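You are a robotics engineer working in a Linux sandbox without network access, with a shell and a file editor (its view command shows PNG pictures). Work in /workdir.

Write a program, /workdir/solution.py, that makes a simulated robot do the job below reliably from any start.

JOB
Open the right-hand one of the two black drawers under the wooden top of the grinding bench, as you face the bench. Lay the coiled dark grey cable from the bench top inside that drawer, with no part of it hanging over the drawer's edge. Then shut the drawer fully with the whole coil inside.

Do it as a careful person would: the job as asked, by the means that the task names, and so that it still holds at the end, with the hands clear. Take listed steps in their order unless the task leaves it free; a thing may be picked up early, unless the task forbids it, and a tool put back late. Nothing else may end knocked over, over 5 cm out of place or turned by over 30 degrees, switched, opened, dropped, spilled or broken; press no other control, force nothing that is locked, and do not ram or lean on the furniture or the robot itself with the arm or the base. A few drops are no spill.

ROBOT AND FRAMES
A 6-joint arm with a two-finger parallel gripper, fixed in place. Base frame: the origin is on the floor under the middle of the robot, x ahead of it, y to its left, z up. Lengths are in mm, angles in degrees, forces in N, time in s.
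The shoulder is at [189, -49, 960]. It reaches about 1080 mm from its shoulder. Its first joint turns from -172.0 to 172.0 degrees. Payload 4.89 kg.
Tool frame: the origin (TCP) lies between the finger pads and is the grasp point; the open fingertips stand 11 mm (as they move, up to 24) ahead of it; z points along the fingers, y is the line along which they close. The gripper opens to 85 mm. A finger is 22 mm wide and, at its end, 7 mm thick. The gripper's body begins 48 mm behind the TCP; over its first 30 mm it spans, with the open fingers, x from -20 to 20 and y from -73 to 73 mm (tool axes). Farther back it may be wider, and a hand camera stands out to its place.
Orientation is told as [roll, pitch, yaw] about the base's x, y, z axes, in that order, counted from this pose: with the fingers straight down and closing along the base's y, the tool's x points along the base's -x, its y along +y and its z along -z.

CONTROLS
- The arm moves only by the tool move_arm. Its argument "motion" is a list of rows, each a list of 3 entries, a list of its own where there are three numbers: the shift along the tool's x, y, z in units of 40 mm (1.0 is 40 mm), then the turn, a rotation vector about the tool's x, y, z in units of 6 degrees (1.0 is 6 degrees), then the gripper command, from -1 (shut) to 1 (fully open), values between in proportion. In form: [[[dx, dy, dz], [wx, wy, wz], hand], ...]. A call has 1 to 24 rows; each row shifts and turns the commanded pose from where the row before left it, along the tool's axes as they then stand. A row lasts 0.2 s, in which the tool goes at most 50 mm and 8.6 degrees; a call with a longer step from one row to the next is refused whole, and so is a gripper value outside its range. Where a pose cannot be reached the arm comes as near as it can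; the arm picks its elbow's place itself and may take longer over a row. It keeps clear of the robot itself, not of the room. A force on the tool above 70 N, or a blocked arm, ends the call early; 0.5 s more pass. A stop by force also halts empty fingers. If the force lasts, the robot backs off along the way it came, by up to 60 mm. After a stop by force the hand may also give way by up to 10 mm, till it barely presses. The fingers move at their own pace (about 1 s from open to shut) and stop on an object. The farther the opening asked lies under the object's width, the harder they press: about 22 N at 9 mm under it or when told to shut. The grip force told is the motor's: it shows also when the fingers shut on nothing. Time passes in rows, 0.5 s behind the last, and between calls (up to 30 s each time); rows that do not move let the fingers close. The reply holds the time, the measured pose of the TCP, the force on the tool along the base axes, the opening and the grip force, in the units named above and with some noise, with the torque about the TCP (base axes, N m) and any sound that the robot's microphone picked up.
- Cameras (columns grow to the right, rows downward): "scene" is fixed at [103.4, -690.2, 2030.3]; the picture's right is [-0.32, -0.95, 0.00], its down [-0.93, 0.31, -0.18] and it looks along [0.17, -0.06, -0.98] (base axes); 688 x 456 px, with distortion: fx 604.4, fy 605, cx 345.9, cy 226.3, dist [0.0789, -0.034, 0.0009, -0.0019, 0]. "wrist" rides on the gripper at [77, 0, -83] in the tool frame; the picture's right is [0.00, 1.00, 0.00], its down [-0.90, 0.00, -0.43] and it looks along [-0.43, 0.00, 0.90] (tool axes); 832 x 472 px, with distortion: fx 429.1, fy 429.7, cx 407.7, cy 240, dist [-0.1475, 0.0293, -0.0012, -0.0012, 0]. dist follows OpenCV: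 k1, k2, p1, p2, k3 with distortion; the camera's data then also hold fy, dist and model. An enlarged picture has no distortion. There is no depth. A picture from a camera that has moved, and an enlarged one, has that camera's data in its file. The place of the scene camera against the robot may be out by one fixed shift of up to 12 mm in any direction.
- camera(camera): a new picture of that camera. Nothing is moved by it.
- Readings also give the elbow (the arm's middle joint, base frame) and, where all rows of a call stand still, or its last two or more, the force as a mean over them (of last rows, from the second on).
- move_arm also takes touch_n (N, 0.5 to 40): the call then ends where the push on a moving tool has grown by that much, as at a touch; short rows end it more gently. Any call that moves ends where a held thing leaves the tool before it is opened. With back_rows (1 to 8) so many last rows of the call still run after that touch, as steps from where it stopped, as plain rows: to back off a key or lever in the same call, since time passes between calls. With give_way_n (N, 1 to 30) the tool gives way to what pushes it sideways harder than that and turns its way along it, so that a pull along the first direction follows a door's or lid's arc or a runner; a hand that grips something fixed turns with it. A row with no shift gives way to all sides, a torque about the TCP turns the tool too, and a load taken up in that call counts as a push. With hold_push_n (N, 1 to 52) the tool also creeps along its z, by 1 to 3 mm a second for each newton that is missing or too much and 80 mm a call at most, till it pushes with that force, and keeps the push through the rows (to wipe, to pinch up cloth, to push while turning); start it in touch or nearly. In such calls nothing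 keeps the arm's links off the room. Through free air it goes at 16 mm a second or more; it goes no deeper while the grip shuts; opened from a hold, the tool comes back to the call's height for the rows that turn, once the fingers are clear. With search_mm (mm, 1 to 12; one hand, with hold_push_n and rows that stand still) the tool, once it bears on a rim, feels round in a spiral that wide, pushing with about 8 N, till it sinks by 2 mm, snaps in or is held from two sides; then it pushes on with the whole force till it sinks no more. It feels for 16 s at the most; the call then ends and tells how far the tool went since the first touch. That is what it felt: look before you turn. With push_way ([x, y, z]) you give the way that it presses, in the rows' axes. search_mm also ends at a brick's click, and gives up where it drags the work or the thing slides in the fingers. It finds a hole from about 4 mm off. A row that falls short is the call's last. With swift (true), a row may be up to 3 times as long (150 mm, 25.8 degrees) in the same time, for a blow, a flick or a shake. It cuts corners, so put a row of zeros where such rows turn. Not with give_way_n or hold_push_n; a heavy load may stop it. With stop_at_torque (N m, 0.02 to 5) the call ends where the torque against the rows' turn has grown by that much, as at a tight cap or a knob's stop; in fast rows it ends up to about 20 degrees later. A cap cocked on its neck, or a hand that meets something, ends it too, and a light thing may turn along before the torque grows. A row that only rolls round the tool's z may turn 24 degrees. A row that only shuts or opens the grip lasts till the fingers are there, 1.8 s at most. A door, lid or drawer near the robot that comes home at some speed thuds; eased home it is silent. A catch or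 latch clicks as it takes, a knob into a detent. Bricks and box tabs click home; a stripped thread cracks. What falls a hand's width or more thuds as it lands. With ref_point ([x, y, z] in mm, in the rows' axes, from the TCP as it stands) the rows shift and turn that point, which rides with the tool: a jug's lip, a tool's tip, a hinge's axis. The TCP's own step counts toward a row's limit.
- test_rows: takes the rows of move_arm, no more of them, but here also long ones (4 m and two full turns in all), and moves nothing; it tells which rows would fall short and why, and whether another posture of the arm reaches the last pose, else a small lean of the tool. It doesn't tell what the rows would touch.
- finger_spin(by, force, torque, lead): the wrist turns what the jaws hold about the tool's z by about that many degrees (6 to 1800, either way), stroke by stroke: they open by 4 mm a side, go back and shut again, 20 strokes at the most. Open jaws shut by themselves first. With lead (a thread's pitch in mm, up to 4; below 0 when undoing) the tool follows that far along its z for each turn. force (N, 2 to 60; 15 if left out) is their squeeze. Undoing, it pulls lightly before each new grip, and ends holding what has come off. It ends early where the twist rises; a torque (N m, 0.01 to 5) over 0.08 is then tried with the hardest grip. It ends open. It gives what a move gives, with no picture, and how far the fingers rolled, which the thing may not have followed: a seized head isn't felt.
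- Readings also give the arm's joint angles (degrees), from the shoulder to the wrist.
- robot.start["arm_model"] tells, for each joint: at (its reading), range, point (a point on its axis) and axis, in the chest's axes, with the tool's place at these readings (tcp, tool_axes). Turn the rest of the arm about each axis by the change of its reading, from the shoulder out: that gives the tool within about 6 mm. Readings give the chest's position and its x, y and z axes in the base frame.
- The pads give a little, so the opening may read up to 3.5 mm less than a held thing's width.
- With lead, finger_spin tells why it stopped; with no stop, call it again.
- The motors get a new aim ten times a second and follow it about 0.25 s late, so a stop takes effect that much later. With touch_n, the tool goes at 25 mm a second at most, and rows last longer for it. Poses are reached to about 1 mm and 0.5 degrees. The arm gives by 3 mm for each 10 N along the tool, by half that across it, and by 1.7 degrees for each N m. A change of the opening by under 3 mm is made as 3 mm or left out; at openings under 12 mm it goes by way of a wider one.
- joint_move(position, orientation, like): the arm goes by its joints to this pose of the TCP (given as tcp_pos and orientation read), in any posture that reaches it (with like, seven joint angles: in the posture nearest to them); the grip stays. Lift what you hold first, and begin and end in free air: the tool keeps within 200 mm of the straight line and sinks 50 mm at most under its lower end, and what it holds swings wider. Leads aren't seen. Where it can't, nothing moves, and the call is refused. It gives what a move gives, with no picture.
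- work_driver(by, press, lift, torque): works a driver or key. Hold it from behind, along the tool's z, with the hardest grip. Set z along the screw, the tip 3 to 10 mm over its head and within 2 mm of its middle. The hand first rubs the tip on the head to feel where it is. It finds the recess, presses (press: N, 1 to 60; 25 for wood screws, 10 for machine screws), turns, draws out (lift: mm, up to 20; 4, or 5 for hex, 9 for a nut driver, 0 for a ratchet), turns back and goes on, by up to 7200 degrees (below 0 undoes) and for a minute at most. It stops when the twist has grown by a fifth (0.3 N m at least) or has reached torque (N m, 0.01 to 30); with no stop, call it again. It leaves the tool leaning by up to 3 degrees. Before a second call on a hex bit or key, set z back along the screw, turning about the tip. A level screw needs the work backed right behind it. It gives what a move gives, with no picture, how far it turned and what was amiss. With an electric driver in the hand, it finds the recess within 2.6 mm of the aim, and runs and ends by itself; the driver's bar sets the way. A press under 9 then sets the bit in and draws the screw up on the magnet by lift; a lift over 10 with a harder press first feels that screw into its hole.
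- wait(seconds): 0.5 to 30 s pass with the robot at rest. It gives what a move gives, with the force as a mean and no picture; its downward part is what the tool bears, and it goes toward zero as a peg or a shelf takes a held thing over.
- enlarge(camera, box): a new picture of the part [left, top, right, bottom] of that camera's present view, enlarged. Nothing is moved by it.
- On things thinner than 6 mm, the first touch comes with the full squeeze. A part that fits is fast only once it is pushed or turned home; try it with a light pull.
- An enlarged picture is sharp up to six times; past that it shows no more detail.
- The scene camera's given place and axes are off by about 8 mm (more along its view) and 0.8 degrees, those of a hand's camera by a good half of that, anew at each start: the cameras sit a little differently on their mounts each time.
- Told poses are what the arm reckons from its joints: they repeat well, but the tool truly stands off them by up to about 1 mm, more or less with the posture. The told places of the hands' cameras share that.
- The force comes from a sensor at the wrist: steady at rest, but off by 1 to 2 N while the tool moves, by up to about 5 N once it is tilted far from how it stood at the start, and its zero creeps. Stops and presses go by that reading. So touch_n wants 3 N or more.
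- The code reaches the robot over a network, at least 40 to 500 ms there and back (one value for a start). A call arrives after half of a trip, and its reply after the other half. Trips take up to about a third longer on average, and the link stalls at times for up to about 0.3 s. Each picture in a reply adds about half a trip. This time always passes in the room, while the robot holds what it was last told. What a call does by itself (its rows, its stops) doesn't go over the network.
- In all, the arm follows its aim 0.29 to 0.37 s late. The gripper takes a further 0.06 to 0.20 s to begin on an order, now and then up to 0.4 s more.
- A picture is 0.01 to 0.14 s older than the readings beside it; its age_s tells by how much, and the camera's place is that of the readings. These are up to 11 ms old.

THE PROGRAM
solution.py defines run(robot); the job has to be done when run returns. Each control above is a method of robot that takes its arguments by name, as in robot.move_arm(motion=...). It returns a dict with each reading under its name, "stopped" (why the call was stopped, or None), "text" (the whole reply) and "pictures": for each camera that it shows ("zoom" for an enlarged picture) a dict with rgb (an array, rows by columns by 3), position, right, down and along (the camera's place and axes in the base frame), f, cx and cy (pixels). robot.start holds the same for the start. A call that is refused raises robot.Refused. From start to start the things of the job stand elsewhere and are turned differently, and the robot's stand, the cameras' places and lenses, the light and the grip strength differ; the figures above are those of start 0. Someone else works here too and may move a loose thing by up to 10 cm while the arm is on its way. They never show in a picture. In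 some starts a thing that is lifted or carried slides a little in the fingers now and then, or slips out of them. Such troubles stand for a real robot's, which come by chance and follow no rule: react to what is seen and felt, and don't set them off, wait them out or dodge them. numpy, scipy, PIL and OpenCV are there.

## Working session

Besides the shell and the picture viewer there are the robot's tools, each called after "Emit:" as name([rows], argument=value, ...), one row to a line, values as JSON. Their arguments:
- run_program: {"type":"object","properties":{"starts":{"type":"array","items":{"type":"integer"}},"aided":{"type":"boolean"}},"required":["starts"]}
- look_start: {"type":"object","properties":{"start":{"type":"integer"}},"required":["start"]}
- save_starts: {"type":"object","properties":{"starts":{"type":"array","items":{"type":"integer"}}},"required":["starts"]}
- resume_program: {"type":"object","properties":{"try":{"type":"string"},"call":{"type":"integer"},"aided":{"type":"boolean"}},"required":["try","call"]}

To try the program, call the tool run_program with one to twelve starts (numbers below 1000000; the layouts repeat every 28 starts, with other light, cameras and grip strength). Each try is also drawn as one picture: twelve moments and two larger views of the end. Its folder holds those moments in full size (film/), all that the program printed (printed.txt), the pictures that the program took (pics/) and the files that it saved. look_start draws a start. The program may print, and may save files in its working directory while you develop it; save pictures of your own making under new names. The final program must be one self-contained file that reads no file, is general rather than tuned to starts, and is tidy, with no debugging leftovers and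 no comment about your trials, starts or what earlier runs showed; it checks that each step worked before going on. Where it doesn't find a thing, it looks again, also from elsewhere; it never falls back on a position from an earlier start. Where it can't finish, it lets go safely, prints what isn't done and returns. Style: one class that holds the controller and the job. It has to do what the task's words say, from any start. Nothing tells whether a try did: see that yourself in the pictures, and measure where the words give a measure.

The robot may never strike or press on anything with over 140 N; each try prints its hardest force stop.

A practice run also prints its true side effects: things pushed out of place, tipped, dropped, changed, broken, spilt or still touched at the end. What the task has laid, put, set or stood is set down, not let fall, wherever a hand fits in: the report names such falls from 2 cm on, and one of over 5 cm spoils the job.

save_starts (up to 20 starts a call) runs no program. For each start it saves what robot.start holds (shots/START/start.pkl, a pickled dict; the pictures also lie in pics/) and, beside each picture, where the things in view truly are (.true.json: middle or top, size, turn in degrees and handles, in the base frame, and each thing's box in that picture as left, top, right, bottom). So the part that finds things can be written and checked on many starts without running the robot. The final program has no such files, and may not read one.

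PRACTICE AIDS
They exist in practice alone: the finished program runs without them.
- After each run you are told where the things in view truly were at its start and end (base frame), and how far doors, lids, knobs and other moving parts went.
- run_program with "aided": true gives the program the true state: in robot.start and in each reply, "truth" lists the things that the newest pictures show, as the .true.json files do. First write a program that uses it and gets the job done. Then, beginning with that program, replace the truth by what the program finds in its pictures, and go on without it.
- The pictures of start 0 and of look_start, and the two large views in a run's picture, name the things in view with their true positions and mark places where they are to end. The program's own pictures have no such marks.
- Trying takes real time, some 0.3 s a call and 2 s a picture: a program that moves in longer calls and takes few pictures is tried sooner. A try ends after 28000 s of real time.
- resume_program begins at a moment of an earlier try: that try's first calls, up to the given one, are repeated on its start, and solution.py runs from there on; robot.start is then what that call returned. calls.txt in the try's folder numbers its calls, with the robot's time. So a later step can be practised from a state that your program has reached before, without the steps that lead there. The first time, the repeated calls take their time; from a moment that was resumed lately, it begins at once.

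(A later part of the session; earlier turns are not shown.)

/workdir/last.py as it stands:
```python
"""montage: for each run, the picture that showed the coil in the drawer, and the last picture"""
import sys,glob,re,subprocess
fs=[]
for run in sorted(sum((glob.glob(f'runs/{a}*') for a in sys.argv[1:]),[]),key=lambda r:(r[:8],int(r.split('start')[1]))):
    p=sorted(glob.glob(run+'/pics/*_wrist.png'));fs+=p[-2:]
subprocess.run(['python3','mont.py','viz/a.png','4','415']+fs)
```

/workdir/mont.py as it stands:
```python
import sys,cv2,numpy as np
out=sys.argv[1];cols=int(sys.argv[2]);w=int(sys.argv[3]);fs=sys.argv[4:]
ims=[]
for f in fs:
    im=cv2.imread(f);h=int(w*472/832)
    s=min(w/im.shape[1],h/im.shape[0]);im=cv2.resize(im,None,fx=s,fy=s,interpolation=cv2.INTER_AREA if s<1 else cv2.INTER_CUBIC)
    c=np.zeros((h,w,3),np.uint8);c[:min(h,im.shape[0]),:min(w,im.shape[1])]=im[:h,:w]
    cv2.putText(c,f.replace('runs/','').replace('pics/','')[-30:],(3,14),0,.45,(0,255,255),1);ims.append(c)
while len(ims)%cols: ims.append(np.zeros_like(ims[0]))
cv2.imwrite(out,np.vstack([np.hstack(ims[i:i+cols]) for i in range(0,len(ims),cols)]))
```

```bash
cd /workdir; python3 last.py 022; for s in 2 0 6 8 5; do echo "--- $s"; sed -n '/FAULT/,/= stow_coil/p' runs/022_start$s/log.txt | cut -c1-175 | grep -v "map_things\|look_at\|camera"; done
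```

```text
--- 2
PRINT FAULT edge
#39 t96 move_arm 3  p[250.7 224.9 997.3] F[ 0.2 -0.6 -4.2] op 22.8 gf 34.3 q[  54   61   24   96  111 -119]
  = carry_coil(P[251.  224.5 997.6]) -> None  [0.0s] travel 290.0
#40 t99 move_arm 10  p[214.7  -6.6 998.4] F[ 0.3  0.1 -2.9] op 22.8 gf 34.9 q[ 60  37  62  85 110 -56]
  = carry_coil(P[214.8  -7.3 999.2]) -> None  [0.0s] travel 290.0
#41 t101 move_arm 1  p[214.6  -6.7 999.1] F[ 0.1 -0.1  0.7] op 50.0 gf 0.1 q[ 60  37  62  85 110 -56]
#42 t103 move_arm 1  p[214.7  -6.6 998.7] F[0.1 0.  0.8] op 0.0 gf 27.4 q[ 60  37  62  85 110 -56]
  ! stow_coil: RuntimeError the coil slipped out of the fingers
PRINT Trouble while trying to lay the coil in it: the coil slipped out of the fingers.
#43 t104 move_arm 1  p[214.6  -6.7 998.7] F[ 0.1 -0.1  0.8] op 41.6 gf 0.0 q[ 60  37  62  85 110 -56]
#44 t106 move_arm 1  p[215.   -6.5 999.7] F[0.2 0.1 0.8] op 41.6 gf 0.0 q[ 60  37  61  85 110 -56]
  = let_go() -> None  [0.0s] travel 290.0
#45 t108 move_arm 1  p[215.   -6.5 999.8] F[ 0.1 -0.1  0.7] op 84.7 gf 0.0 q[ 60  37  61  85 110 -56]
#46 t111 move_arm 11  p[ 332.9 -165.3 1121.4] F[0.1 0.2 0.1] op 84.7 gf 0.2 q[42  7 84 78 90 -2]
  = drawer_travel(NS) -> 286.00  [0.0s] travel 290.0
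  = ring_search(NS, arr(472, 832), [  80.6 -167. ], [578.6 110. ], 758.74, fn) -> [[245.6 109.  758.7], 0.46]  [0.0s] travel 290.0
  = coil_in_drawer(NS) -> [245.6 109.  758.7]  [0.0s] travel 290.0
  = plan_pick([245.6 109.  758.7]) -> None  [0.1s] travel 290.0
  = stow_coil() -> None  [0.2s] travel 290.0
--- 0
PRINT FAULT sag
#37 t84 move_arm 3  p[243.7  60.8 995.8] F[ 0.4 -0.5 -3.3] op 26.6 gf 22.3 q[-78  61  20  84  83 117]
  = carry_coil(P[244.3  61.3 996.5]) -> None  [0.0s] travel 290.0
#38 t86 move_arm 8  p[ 183.1 -123.   999.7] F[ 0.8  0.2 -3.2] op 26.6 gf 22.2 q[-81  24  83 114  85 144]
  = carry_coil(P[ 183.6 -123.2 1000. ]) -> None  [0.0s] travel 290.0
#39 t88 move_arm 1  p[ 183.5 -123.3 1000.4] F[ 0.4 -0.7  0.3] op 23.0 gf 0.2 q[-81  24  83 114  85 144] STOP stopped in row 1: the held thing left the tool; the commanded pose
#40 t89 move_arm 1  p[ 183.5 -123.4 1000.2] F[ 0.5 -0.4  0. ] op 0.0 gf 15.9 q[-81  24  83 114  85 144]
PRINT [([233.0, -695.0, 758.0], 180)]
  ! stow_coil: RuntimeError the coil slipped out of the fingers
PRINT Trouble while trying to lay the coil in it: the coil slipped out of the fingers.
#42 t91 move_arm 1  p[ 183.6 -123.3 1000.3] F[ 0.4 -0.4  0.2] op 42.1 gf 0.0 q[-81  24  83 114  85 144]
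#43 t92 move_arm 1  p[ 183.6 -123.3 1000.3] F[ 0.3 -0.4  0.1] op 42.1 gf 0.1 q[-81  24  83 114  85 144]
  = let_go() -> None  [0.0s] travel 290.0
#44 t94 move_arm 1  p[ 183.6 -123.3 1000.3] F[ 0.4 -0.4  0.2] op 85.3 gf 0.0 q[-81  24  83 114  85 144]
#45 t100 move_arm 24  p[ 320.1 -158.1 1117.7] F[-0.4 -0.   0.1] op 85.3 gf 0.1 q[-88  40  38  70  98 -28]
#46 t101 move_arm 2  p[ 327.4 -165.9 1126.9] F[-0.4  0.3  0. ] op 85.3 gf 0.0 q[-88  41  34  66  98 -42]
  = drawer_travel(NS) -> 290.00  [0.0s] travel 290.0
  = ring_search(NS, arr(472, 832), [  80.6 -167. ], [578.6 110. ], 757.85, fn) -> [[ 278.6 -140.   757.9], 0.67]  [0.0s] travel 290.0
  = coil_in_drawer(NS) -> [ 278.6 -140.   757.9]  [0.0s] travel 290.0
  = plan_pick([ 278.6 -140.   757.9]) -> NS grip [48.  1.  0.] c [ 278.6 -140.   757.9] drop [191.1 -93.  772.1]  [0.3s] travel 290.0
  = plan_pick([ 278.6 -140.   757.9], None) -> NS grip [48.  1.  0.] c [ 278.6 -140.   757.9] drop [191.1 -93.  772.1]  [0.3s] travel 290.0
#48 t104 move_arm 9  p[ 237.  -102.1  842.5] F[ 0.2 -0.4  0.4] op 52.6 gf 0.1 q[-82  42  78 120  90   5]
  = ring_search(NS, arr(472, 832), [  80.6 -167. ], [578.6 110. ], 757.85, fn) -> [[ 275.6 -152.   757.9], 0.74]  [0.0s] travel 290.0
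  = coil_in_drawer(NS) -> [ 275.6 -152.   757.9]  [0.0s] travel 290.0
  = hover_over_coil([ 278.6 -140.   757.9]) -> NS grip [48.  1.  0.] c [ 275.6 -152.   757.9] drop [191.1 -93.  772.1]  [0.4s] travel 290.0
#50 t106 move_arm 2  p[ 234.1 -114.2  827.8] F[-0.1  0.1  0.7] op 52.6 gf 0.0 q[-82  41  81 122  90   5]
#51 t110 move_arm 19 {'touch_n': 5} p[ 234.2 -114.   767.3] F[ 1.1 -0.6  1.2] op 52.6 gf 0.0 q[-82  46  83 129  90   5] STOP stopped in row 19: the force on the tool changed b
#52 t111 move_arm 1  p[ 234.2 -114.8  772.3] F[ 0.  -0.3  0.2] op 52.6 gf 0.1 q[-82  46  83 128  90   4]
#53 t113 move_arm 1  p[ 233.7 -114.5  772.7] F[-0.6  1.3  0. ] op 21.6 gf 22.2 q[-82  46  83 128  90   4]
  = ring_search(NS, arr(472, 832), [  80.6 -167. ], [578.6 110. ], 757.85, fn) -> [[ 281.6 -155.   757.9], 0.45]  [0.0s] travel 290.0
  = coil_in_drawer(NS) -> [ 281.6 -155.   757.9]  [0.0s] travel 290.0
  = grip_coil(NS grip [48.  1.  0.] c [ 275.6 -152.   757.9] drop [191.1 -93.  772.1]) -> None  [0.1s] travel 290.0
#55 t114 move_arm 3  p[ 236.8 -102.9  841.7] F[ 0.1 -0.5 -3.7] op 21.6 gf 21.9 q[-82  42  78 120  90   5]
#56 t117 move_arm 7  p[190.7 -93.3 999.8] F[-0.1 -0.1 -3.3] op 21.6 gf 22.5 q[-79  32  69 101  90  -4]
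#57 t119 move_arm 5  p[191.  -92.6 897.7] F[-0.1 -0.1 -2.8] op 21.6 gf 21.3 q[-79  37  77 114  90  -4]
  = carry_coil(P[ 237.  -102.5  842.1], P[ 191.1  -93.  1000. ], P[191.1 -93.  897.1]) -> None  [0.0s] travel 290.0
#58 t125 move_arm 23 {'touch_n': 8} p[190.8 -92.8 773. ] F[-0.7 -0.  -1.2] op 21.2 gf 21.8 q[-79  46  82 128  90  -4] STOP stopped in row 23: the force on the tool changed by 
#59 t126 move_arm 1  p[190.8 -92.8 773.1] F[-0.1 -0.1  0.2] op 42.1 gf 0.0 q[-79  46  83 129  90  -4]
#60 t129 move_arm 10  p[ 190.5  -93.3 1000.2] F[-0.1 -0.4  0.2] op 42.1 gf 0.1 q[-79  32  69 102  90  -4]
  = lay_coil([48.  1.  0.], P[191.1 -93.  772.1]) -> True  [0.0s] travel 290.0
#61 t131 move_arm 1  p[ 190.5  -93.2 1000.1] F[ 0.2 -0.4  0.2] op 85.3 gf 0.1 q[-79  32  69 102  90  -4]
#62 t133 move_arm 6  p[ 327.2 -166.5 1126.5] F[-0.1  0.1 -0.2] op 85.3 gf 0.0 q[-88  41  35  67  98 -42]
  = drawer_travel(NS) -> 292.00  [0.0s] travel 290.0
  = ring_search(NS, arr(472, 832), [  80.6 -167. ], [578.6 110. ], 757.85, fn) -> [[ 245.6 -122.   757.9], 0.93]  [0.0s] travel 290.0
  = coil_in_drawer(NS) -> [ 245.6 -122.   757.9]  [0.0s] travel 290.0
  = stow_coil() -> None  [1.0s] travel 290.0
--- 6
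PRINT FAULT sag
#40 t87 move_arm 3  p[243.4 229.7 996.6] F[-1.  -0.6 -3.8] op 21.6 gf 33.4 q[ 80  63  18  94  80 141]
  = carry_coil(P[243.3 228.9 997.3]) -> None  [0.0s] travel 290.0
#41 t92 move_arm 18  p[ 291.1 -123.5 1000.3] F[-0.6  0.1 -3.4] op 21.6 gf 33.3 q[72 20 84 89 87 12]
  = carry_coil(P[ 290.9 -124.9 1000. ]) -> None  [0.0s] travel 290.0
#42 t94 move_arm 1  p[ 291.1 -123.8 1000. ] F[-1.  -0.4 -3.4] op 21.6 gf 10.8 q[72 20 84 89 86 12]
#43 t95 move_arm 1  p[ 291.  -123.8 1000. ] F[-1.1 -0.6 -3.4] op 21.6 gf 31.2 q[72 20 84 89 87 12]
PRINT [([58.0, 589.0, 933.0], 52)]
#45 t96 move_arm 1  p[ 291.1 -123.8 1000. ] F[-0.8 -0.5 -3.4] op 21.6 gf 31.0 q[72 20 84 89 87 12]
#46 t98 move_arm 4  p[ 291.6 -123.8  901.2] F[-1.  -0.5 -3.4] op 21.6 gf 32.2 q[ 72  25  92 102  87  12]
  = carry_coil(P[ 290.9 -124.9 1000. ], P[ 290.9 -124.9  900.8]) -> None  [0.0s] travel 290.0
#47 t100 move_arm 23 {'touch_n': 8} p[ 291.8 -124.6  869.6] F[-0.9 -0.1 -3.8] op 21.6 gf 31.7 q[ 72  28  95 106  87  12] STOP stopped in row 8: the force on the tool changed b
#48 t101 move_arm 1  p[ 291.7 -123.6  872.5] F[-0.7 -0.4 -3.5] op 21.6 gf 31.7 q[ 72  27  94 106  87  12]
#49 t104 move_arm 11 {'touch_n': 10} p[247.8 -98.7 872.5] F[-0.7 -0.7 -3.5] op 21.6 gf 31.8 q[ 76  30  90 105  86  16]
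#50 t110 move_arm 16 {'touch_n': 28} p[ 292.6 -123.2  777.3] F[ 1.1 -3.6 19.9] op 21.6 gf 31.4 q[ 72  35  98 118  86  12]
#51 t112 move_arm 1  p[ 292.5 -123.4  777.4] F[-1.  -0.5  1. ] op 42.0 gf 0.0 q[ 72  35  98 118  86  12]
#52 t114 move_arm 10  p[ 291.2 -124.4  999.7] F[-0.7 -0.4  0.3] op 42.0 gf 0.0 q[72 20 84 89 87 12]
  = lay_coil([120.  -1.  16.], P[ 290.9 -124.9  775.8]) -> True  [0.0s] travel 290.0
#53 t116 move_arm 1  p[ 291.2 -124.4 1000. ] F[-0.7 -0.5  0.2] op 85.2 gf 0.0 q[72 20 84 89 87 12]
#54 t118 move_arm 5  p[ 326.  -160.6 1131.5] F[-0.9 -0.1 -0.4] op 85.2 gf 0.1 q[ 71  12  76  76  94 -19]
  = drawer_travel(NS) -> 284.00  [0.0s] travel 290.0
  = ring_search(NS, arr(472, 832), [  81.1 -167. ], [579.1 110. ], 759.46, fn) -> [[ 234.1 -101.   759.5], 0.87]  [0.0s] travel 290.0
  = coil_in_drawer(NS) -> [ 234.1 -101.   759.5]  [0.0s] travel 290.0
  = stow_coil() -> None  [0.8s] travel 290.0
--- 8
PRINT FAULT sag
#39 t88 move_arm 3  p[207.1 237.7 996.5] F[ 0.6  0.1 -4. ] op 21.6 gf 29.9 q[-18  60  22  86  83 120]
  = carry_coil(P[207.9 236.8 996.5]) -> None  [0.0s] travel 290.0
#40 t92 move_arm 15  p[ 191.5 -129.  1000.3] F[ 0.9  0.7 -3.4] op 21.6 gf 30.1 q[-28   2 110 117  83 122]
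  = carry_coil(P[ 191.9 -130.9 1000. ]) -> None  [0.0s] travel 290.0
#41 t94 move_arm 1  p[ 191.5 -129.3  999.9] F[ 0.6  0.1 -3.7] op 21.6 gf 11.4 q[-29   2 111 117  83 122]
#42 t95 move_arm 1  p[ 191.3 -129.2  999.8] F[ 0.6  0.1 -3.6] op 21.6 gf 28.4 q[-28   2 111 117  83 122]
PRINT [([601.0, -126.0, 944.0], 38)]
#44 t97 move_arm 1  p[ 191.3 -129.2  999.8] F[ 0.6  0.  -3.7] op 21.6 gf 28.2 q[-28   2 111 117  83 122]
#45 t99 move_arm 5  p[ 191.4 -129.2  899. ] F[ 0.6  0.3 -3.5] op 21.6 gf 28.7 q[-28  10 119 133  83 122]
  = carry_coil(P[ 191.9 -130.9 1000. ], P[ 191.9 -130.9  898.5]) -> None  [0.0s] travel 290.0
#46 t102 move_arm 23 {'touch_n': 8} p[ 191.8 -129.4  846.4] F[ 0.7  0.1 -3.7] op 21.6 gf 29.1 q[-28  16 122 142  83 122] STOP stopped in row 11: the force on the tool changed 
#47 t103 move_arm 1  p[ 191.7 -129.3  849.7] F[ 0.7  0.1 -3.6] op 21.6 gf 29.1 q[-28  15 122 141  83 122]
#48 t105 move_arm 6 {'touch_n': 10} p[ 214.9 -115.6  850. ] F[ 0.6 -0.1 -3. ] op 21.6 gf 29.1 q[-30  17 119 140  83 120]
#49 t110 move_arm 16 {'touch_n': 28} p[ 190.8 -129.9  773.4] F[-3.3 -4.1 13.3] op 21.1 gf 28.1 q[-28  25 125 155  84 122]
#50 t112 move_arm 1  p[ 190.7 -130.   773.5] F[0.9 0.3 0.3] op 41.5 gf 0.1 q[-28  25 125 154  84 122]
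#51 t115 move_arm 10  p[ 191.7 -130.  1000.3] F[ 0.7  0.2 -0.4] op 41.5 gf 0.1 q[-29   2 111 117  83 122]
  = lay_coil([132.  -1.   8.], P[ 191.9 -130.9  773.5]) -> True  [0.0s] travel 290.0
#52 t117 move_arm 1  p[ 191.8 -129.8 1000.2] F[ 0.8  0.2 -0.4] op 85.2 gf 0.1 q[-29   2 111 117  83 122]
#53 t122 move_arm 22  p[ 324.1 -166.3 1141.8] F[0.1 0.6 0.1] op 85.2 gf 0.1 q[-36   9  78  78  98 -36]
  = drawer_travel(NS) -> 288.00  [0.0s] travel 290.0
  = ring_search(NS, arr(472, 832), [  80.3 -167. ], [578.3 110. ], 758.01, fn) -> [[233.3 -98.  758. ], 0.95]  [0.0s] travel 290.0
  = coil_in_drawer(NS) -> [233.3 -98.  758. ]  [0.0s] travel 290.0
  = stow_coil() -> None  [0.8s] travel 290.0
--- 5
PRINT FAULT edge
#40 t90 move_arm 3  p[292.3  49.9 994.8] F[-0.4 -0.4 -3.6] op 25.8 gf 44.1 q[-89  60  20  80  90  79]
  = carry_coil(P[291.9  50.1 995.2]) -> None  [0.0s] travel 290.0
#41 t92 move_arm 4  p[288.9  -4.8 996.3] F[ 0.3  0.2 -3.6] op 25.1 gf 43.7 q[-89  46  46  92  90 101]
  = carry_coil(P[288.6  -4.6 996.7]) -> None  [0.0s] travel 290.0
#42 t93 move_arm 1  p[288.9  -4.7 996.7] F[-0.1  0.4  0.4] op 50.5 gf 0.1 q[-89  46  46  92  90 101]
#43 t95 move_arm 1  p[288.8  -4.7 996.7] F[0.  0.  0.4] op 0.0 gf 35.1 q[-89  46  46  92  90 101]
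  ! stow_coil: RuntimeError the coil slipped out of the fingers
PRINT Trouble while trying to lay the coil in it: the coil slipped out of the fingers.
#44 t96 move_arm 1  p[288.8  -4.7 996.7] F[0.2 0.  0.4] op 42.6 gf 0.0 q[-89  46  46  92  90 101]
#45 t98 move_arm 1  p[288.9  -4.7 999.8] F[-0.3 -0.3 -0.6] op 42.6 gf 0.1 q[-89  46  45  92  90 101]
  = let_go() -> None  [0.0s] travel 290.0
#46 t99 move_arm 1  p[289.   -4.6 999.7] F[-0.3 -0.  -0.6] op 85.1 gf 0.1 q[-89  46  45  92  90 101]
#47 t103 move_arm 14  p[ 327.5 -167.9 1131.7] F[-0.4  0.1 -0.1] op 85.1 gf 0.1 q[-92  27  55  70  90  -1]
  = drawer_travel(NS) -> 292.00  [0.0s] travel 290.0
  = ring_search(NS, arr(472, 832), [  80.6 -167. ], [578.6 110. ], 758.31, fn) -> [[218.6 109.  758.3], 0.27]  [0.0s] travel 290.0
  = coil_in_drawer(NS) -> None  [0.0s] travel 290.0
#49 t105 move_arm 7  p[ 402.8   43.8 1209.6] F[ 2.5 -0.9  2.7] op 85.1 gf 0.1 q[-104   43   29   86   63  -26]
  = ring_search(NS, arr(472, 832), [-750.00, -20], [750.00, 650.00], 911.00, fn) -> [[303.  49. 911.], 0.52]  [0.0s] travel 290.0
  = coil_on_top(NS) -> None  [0.0s] travel 290.0
#51 t109 move_arm 9  p[  93.4   -8.1 1173. ] F[ 2.1 -1.5  0.1] op 85.1 gf 0.0 q[-68  49  27  96 118  31]
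  = ring_search(NS, arr(472, 832), [-750.00, -20], [750.00, 650.00], 911.00, fn) -> [[297.  46. 911.], 0.87]  [0.0s] travel 290.0
  = coil_on_top(NS) -> [297.9  38.5 911. ]  [0.0s] travel 290.0
  = plan_pick([297.9  38.5 911. ], None) -> NS grip [96.  1.  0.] c [297.9  38.5 911. ] drop [191.1 -93.  772.5]  [0.3s] travel 290.0
#53 t112 move_arm 7  p[243.   32.6 995.3] F[-0.2  0.4  0.7] op 52.4 gf 0.1 q[-86  57  26  83  90  -2]
  = ring_search(NS, arr(472, 832), [-750.00, -20], [750.00, 650.00], 911.00, fn) -> [[303.  31. 911.], 0.63]  [0.0s] travel 290.0
  = coil_on_top(NS, 0.40) -> [298.6  39.  911. ]  [0.0s] travel 290.0
  = hover_over_coil([297.9  38.5 911. ]) -> NS grip [96.  1.  0.] c [298.6  39.  911. ] drop [191.1 -93.  772.5]  [0.4s] travel 290.0
#55 t114 move_arm 2  p[243.9  32.7 980.7] F[0.2 0.1 0.6] op 52.4 gf 0.1 q[-86  57  29  86  90  -2]
#56 t118 move_arm 19 {'touch_n': 5} p[243.2  32.9 920.8] F[-0.2  0.7  1.7] op 52.4 gf 0.0 q[-86  57  38  94  90  -2] STOP stopped in row 19: the force on the tool changed by a
#57 t119 move_arm 1  p[243.4  32.8 925.8] F[ 0.1  0.1 -0.2] op 52.4 gf 0.0 q[-86  57  37  94  90  -2]
#58 t121 move_arm 1  p[243.5  32.8 925.8] F[-1.  -0.   0.7] op 21.7 gf 43.7 q[-86  57  37  94  90  -1]
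  = ring_search(NS, arr(472, 832), [-750.00, -20], [750.00, 650.00], 911.00, fn) -> [[303.  31. 911.], 0.56]  [0.0s] travel 290.0
  = coil_on_top(NS, 0.40) -> [302.2  36.4 911. ]  [0.0s] travel 290.0
  = grip_coil(NS grip [96.  1.  0.] c [298.6  39.  911. ] drop [191.1 -93.  772.5]) -> None  [0.1s] travel 290.0
#60 t122 move_arm 3  p[242.9  32.4 994.9] F[ 0.2  0.  -3.2] op 21.7 gf 43.5 q[-86  57  26  83  90  -2]
#61 t124 move_arm 6  p[191.8 -92.5 999.7] F[-0.3  0.1 -3. ] op 21.7 gf 43.9 q[-81  36  62  99  90  39]
#62 t126 move_arm 5  p[191.6 -92.9 897.5] F[ 0.5 -0.4 -3.4] op 21.7 gf 44.5 q[-81  40  71 112  90  39]
  = carry_coil(P[242.3  32.7 995.2], P[ 191.1  -93.  1000. ], P[191.1 -93.  897.5]) -> None  [0.0s] travel 290.0
#63 t132 move_arm 23 {'touch_n': 8} p[191.1 -92.5 772.9] F[ 0.5 -0.7 -1.8] op 21.7 gf 43.6 q[-81  49  76 125  90  39] STOP stopped in row 23: the force on the tool changed by 
#64 t134 move_arm 1  p[191.1 -92.5 772.9] F[ 0.6 -0.6  0.7] op 42.6 gf 0.1 q[-81  49  76 125  90  39]
#65 t136 move_arm 10  p[192.1 -93.2 999.6] F[ 0.4  0.  -0.1] op 42.6 gf 0.1 q[-81  36  62  99  90  39]
  = lay_coil([96.  1.  0.], P[191.1 -93.  772.5]) -> True  [0.0s] travel 290.0
#66 t138 move_arm 1  p[192.1 -93.1 999.5] F[-0.   0.2  0. ] op 85.1 gf 0.0 q[-81  36  62  99  90  39]
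#67 t140 move_arm 6  p[ 327.6 -168.3 1131.3] F[-0.5  0.6  0. ] op 85.1 gf 0.0 q[-92  27  55  70  90  -2]
  = drawer_travel(NS) -> 292.00  [0.0s] travel 290.0
  = ring_search(NS, arr(472, 832), [  80.6 -167. ], [578.6 110. ], 758.31, fn) -> [[ 239.6 -119.   758.3], 0.85]  [0.0s] travel 290.0
  = coil_in_drawer(NS) -> [ 239.6 -119.   758.3]  [0.0s] travel 290.0
  = stow_coil() -> None  [1.0s] travel 290.0
```

View /workdir/viz/a.png

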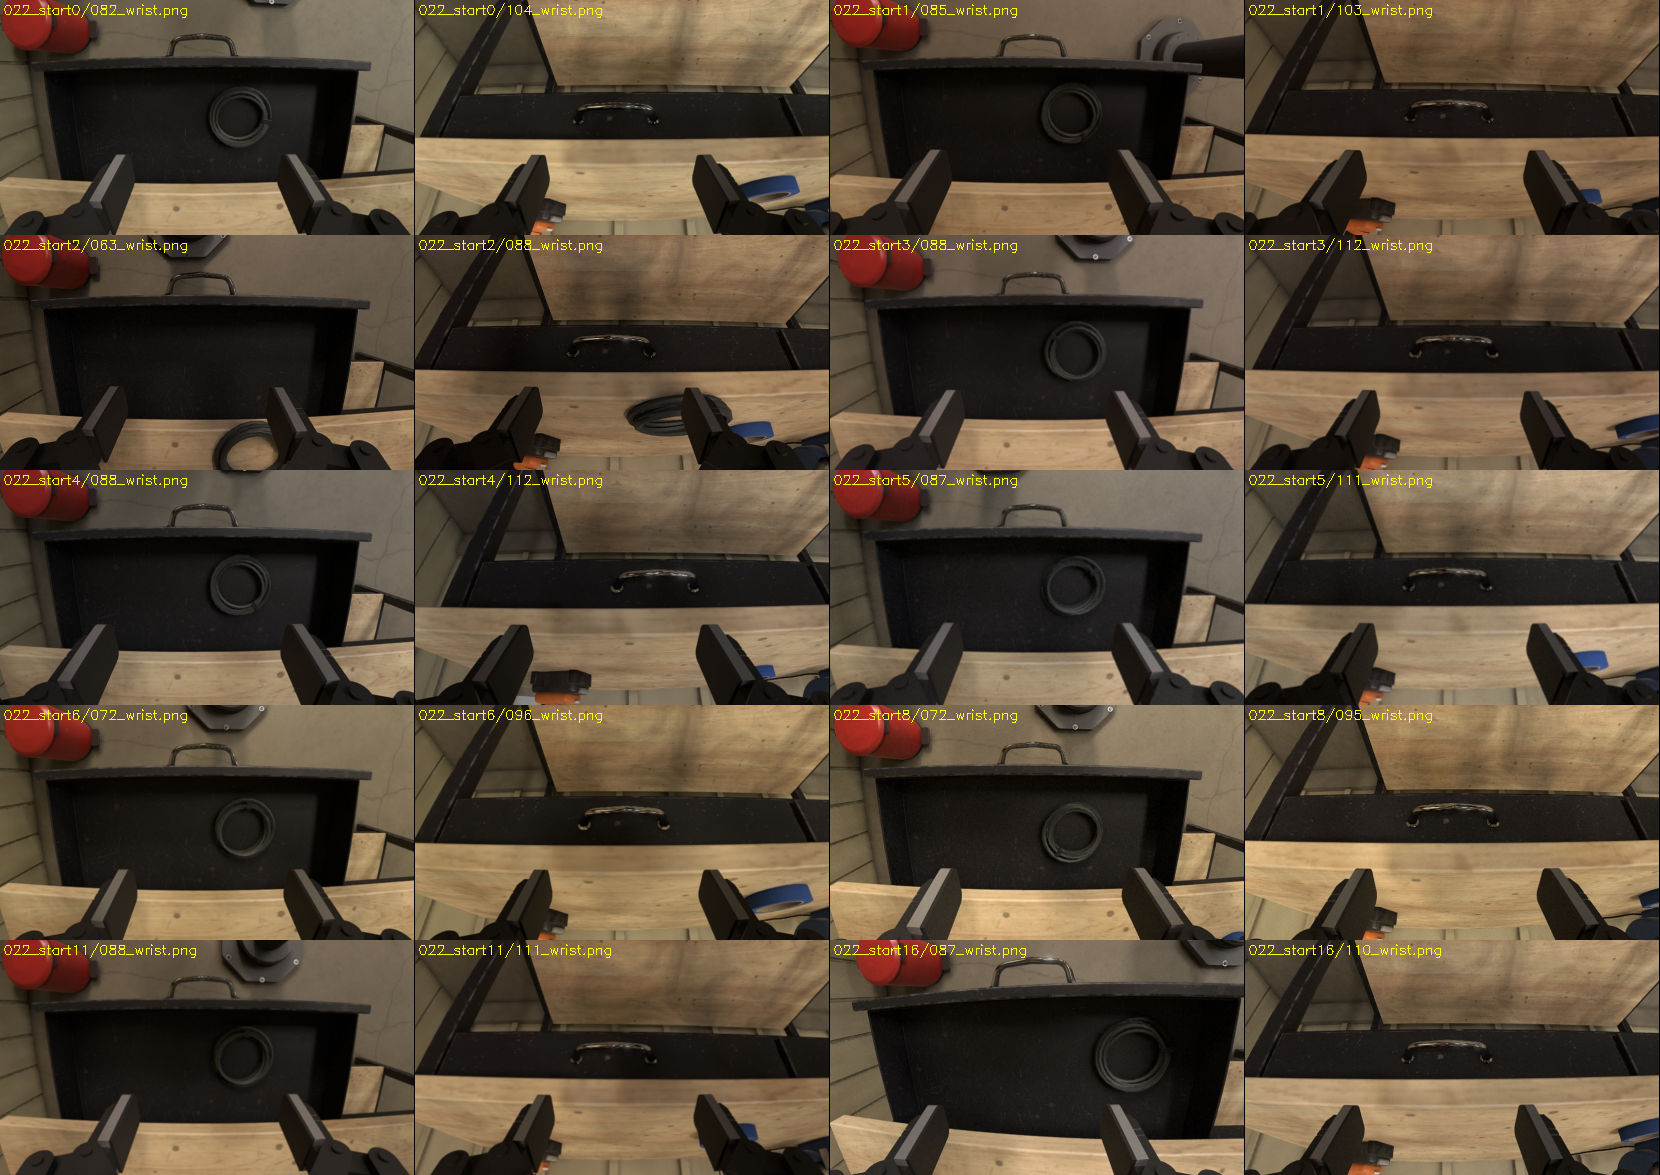

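```bash
cd /workdir; ls; wc -l main.py; cat build.sh; cat fault.py; cat devtail.py
```

```text
build.sh
cam.py
devtail.py
dry.py
ed.py
fault.py
fit.py
gstat.py
last.py
lib.py
main.py
main_018.py
mont.py
ov.py
pics
rep.py
runs
shots
solution.py
start0
summ.py
t_cal.py
t_cal2.py
t_cal3.py
t_cov.py
t_cov2.py
t_dbg.py
t_fit.py
t_map.py
t_plan.py
t_ref.py
t_ref2.py
t_route.py
viz
wood.py
1122 main.py
#!/bin/sh
cd /workdir && cat main.py devtail.py > solution.py && python3 -c "import ast;ast.parse(open('solution.py').read())" && echo built

_carry = CableJob.carry_coil
_done = []
def _faulty(self, *poses):
    if _done: return _carry(self, *poses)
    _done.append(1)
    mode = MODES[int(np.asarray(self.robot.start['pictures']['scene']['rgb'], int).sum()) % len(MODES)]
    print('FAULT', mode)
    high, over, above = poses
    _carry(self, high)
    if mode == 'top': _carry(self, self.line(high, over, 6)[1])
    if mode == 'edge':
        way = self.line(high, over, 60); _carry(self, way[np.abs(way[:, 1, 3] + 5).argmin()])
    if mode in ('drawer', 'sag'): _carry(self, over)
    if mode.startswith('sag'):
        for under in (3, 1.5):
            self.set_gap(self.reading['opening'] - under); self.set_gap(0)
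            t = self.robot.camera(camera='wrist').get('truth'); print([(x['centre'], x.get('tilt')) for x in t if 'lead' in x['name']])
            if any(x.get('tilt', 0) > 20 for x in t if 'lead' in x['name']): break
    else:
        self.set_gap(50); self.set_gap(0)
    self.check_coil()
    _carry(self, over, above)
CableJob.carry_coil = _faulty


# ---- development only
import os, threading, time, functools
_t = threading.Timer(900, lambda: os._exit(3)); _t.daemon = True; _t.start()
np.set_printoptions(suppress=True, precision=1, linewidth=170)
_print = print
_logf = open('log.txt', 'w')
def _log(*a, **k): _print(*a, file=_logf, flush=True)
def print(*a, **k): _log('PRINT', *a); _print(*a)
def _fmt(x):
    if isinstance(x, SimpleNamespace): return 'NS' + (f' grip {x.grip} c {x.centre} drop {x.in_drawer[:3,3]}' if hasattr(x, 'grip') else '')
    if isinstance(x, np.ndarray) and x.shape == (4, 4): return f'P{x[:3,3]}'
    if isinstance(x, np.ndarray) and x.size > 12: return f'arr{x.shape}'
    if isinstance(x, (list, tuple)): return '[' + ', '.join(map(_fmt, x)) + ']'
    if isinstance(x, (float, np.floating)): return f'{x:.2f}'
    return 'fn' if callable(x) else str(x)
def _wrap(name):
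    f = getattr(CableJob, name)
    @functools.wraps(f)
    def g(self, *a, **k):
        t = time.process_time()
        try: r = f(self, *a, **k)
        except Exception as e:
            _log(f'  ! {name}: {type(e).__name__} {e}'); raise
        _log(f'  = {name}({", ".join(map(_fmt, a))}) -> {_fmt(r)}  [{time.process_time()-t:.1f}s] travel {self.travel:.1f}', flush=True)
        return r
    setattr(CableJob, name, g)
for _n in ('search_bench refine_bench find_handle bar_depth drawer_travel ring_search coil_on_top coil_in_drawer map_things survey drawer_legs '
           'take_drawer change_grip slide_drawer leave_drawer shut_gap open_drawer shut_drawer plan_pick hover_over_coil grip_coil carry_coil stow_coil '
           'look_at feel_front stand_up let_go lay_coil sight_camera').split():
    if hasattr(CableJob, _n): _wrap(_n)
import pickle
_states = []
_dev = CableJob.develop
def _develop(self, picture, on_hand=True):
    _states.append(dict(pos=list(picture['position']), bench=self.bench.copy(), handle=self.handle.copy(), travel=self.travel, aim=self.aim.copy(), err=self.camera_error.copy(),
                        reading={k: v for k, v in self.reading.items() if k in ('tcp_pos', 'orientation', 'joint angles', 'opening', 'ft_force')}))
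    pickle.dump(_states, open('states.pkl', 'wb'))
    return _dev(self, picture, on_hand)
CableJob.develop = _develop
class _Spy:
    def __init__(s, r): s._r = r; s.start = r.start; s.Refused = r.Refused; s.n = 0; s.job = None
    def __getattr__(s, name):
        f = getattr(s._r, name)
        def g(**k):
            r = f(**k); s.n += 1; J = s.job
            if 'tcp_pos' in r and J is not None:
                B = np.linalg.inv(J.bench); p = B[:3, :3] @ r['tcp_pos'] + B[:3, 3]
                o = {a: b for a, b in k.items() if a not in ('motion', 'position', 'orientation', 'like')}
                _log(f"#{s.n} t{r['time_s']:.0f} {name} {len(k.get('motion', []))} {o or ''} p{p} F{B[:3,:3] @ r['ft_force']} op {r['opening']} gf {r['grasp_force']} q{np.delete(np.round(r['joint angles']),2).astype(int)}"
                      + (f" STOP {r['stopped'][:70]}" if r['stopped'] else '') + ''.join(' TXT ' + l for l in r['text'].split('\n') if any(w in l for w in ('sound', 'reach', 'short', 'left the'))), flush=True)
            else: _log(f'#{s.n} {name} {k}')
            return r
        return g
def run(robot):
    s = _Spy(robot); s.job = CableJob(s)
    try: s.job.run()
    finally:
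        J = s.job; _log('BENCH', J.bench[:2, 0].tolist(), J.bench[:2, 3].tolist(), 'handle(base)', J.place(J.bench, J.handle[None])[0])
```

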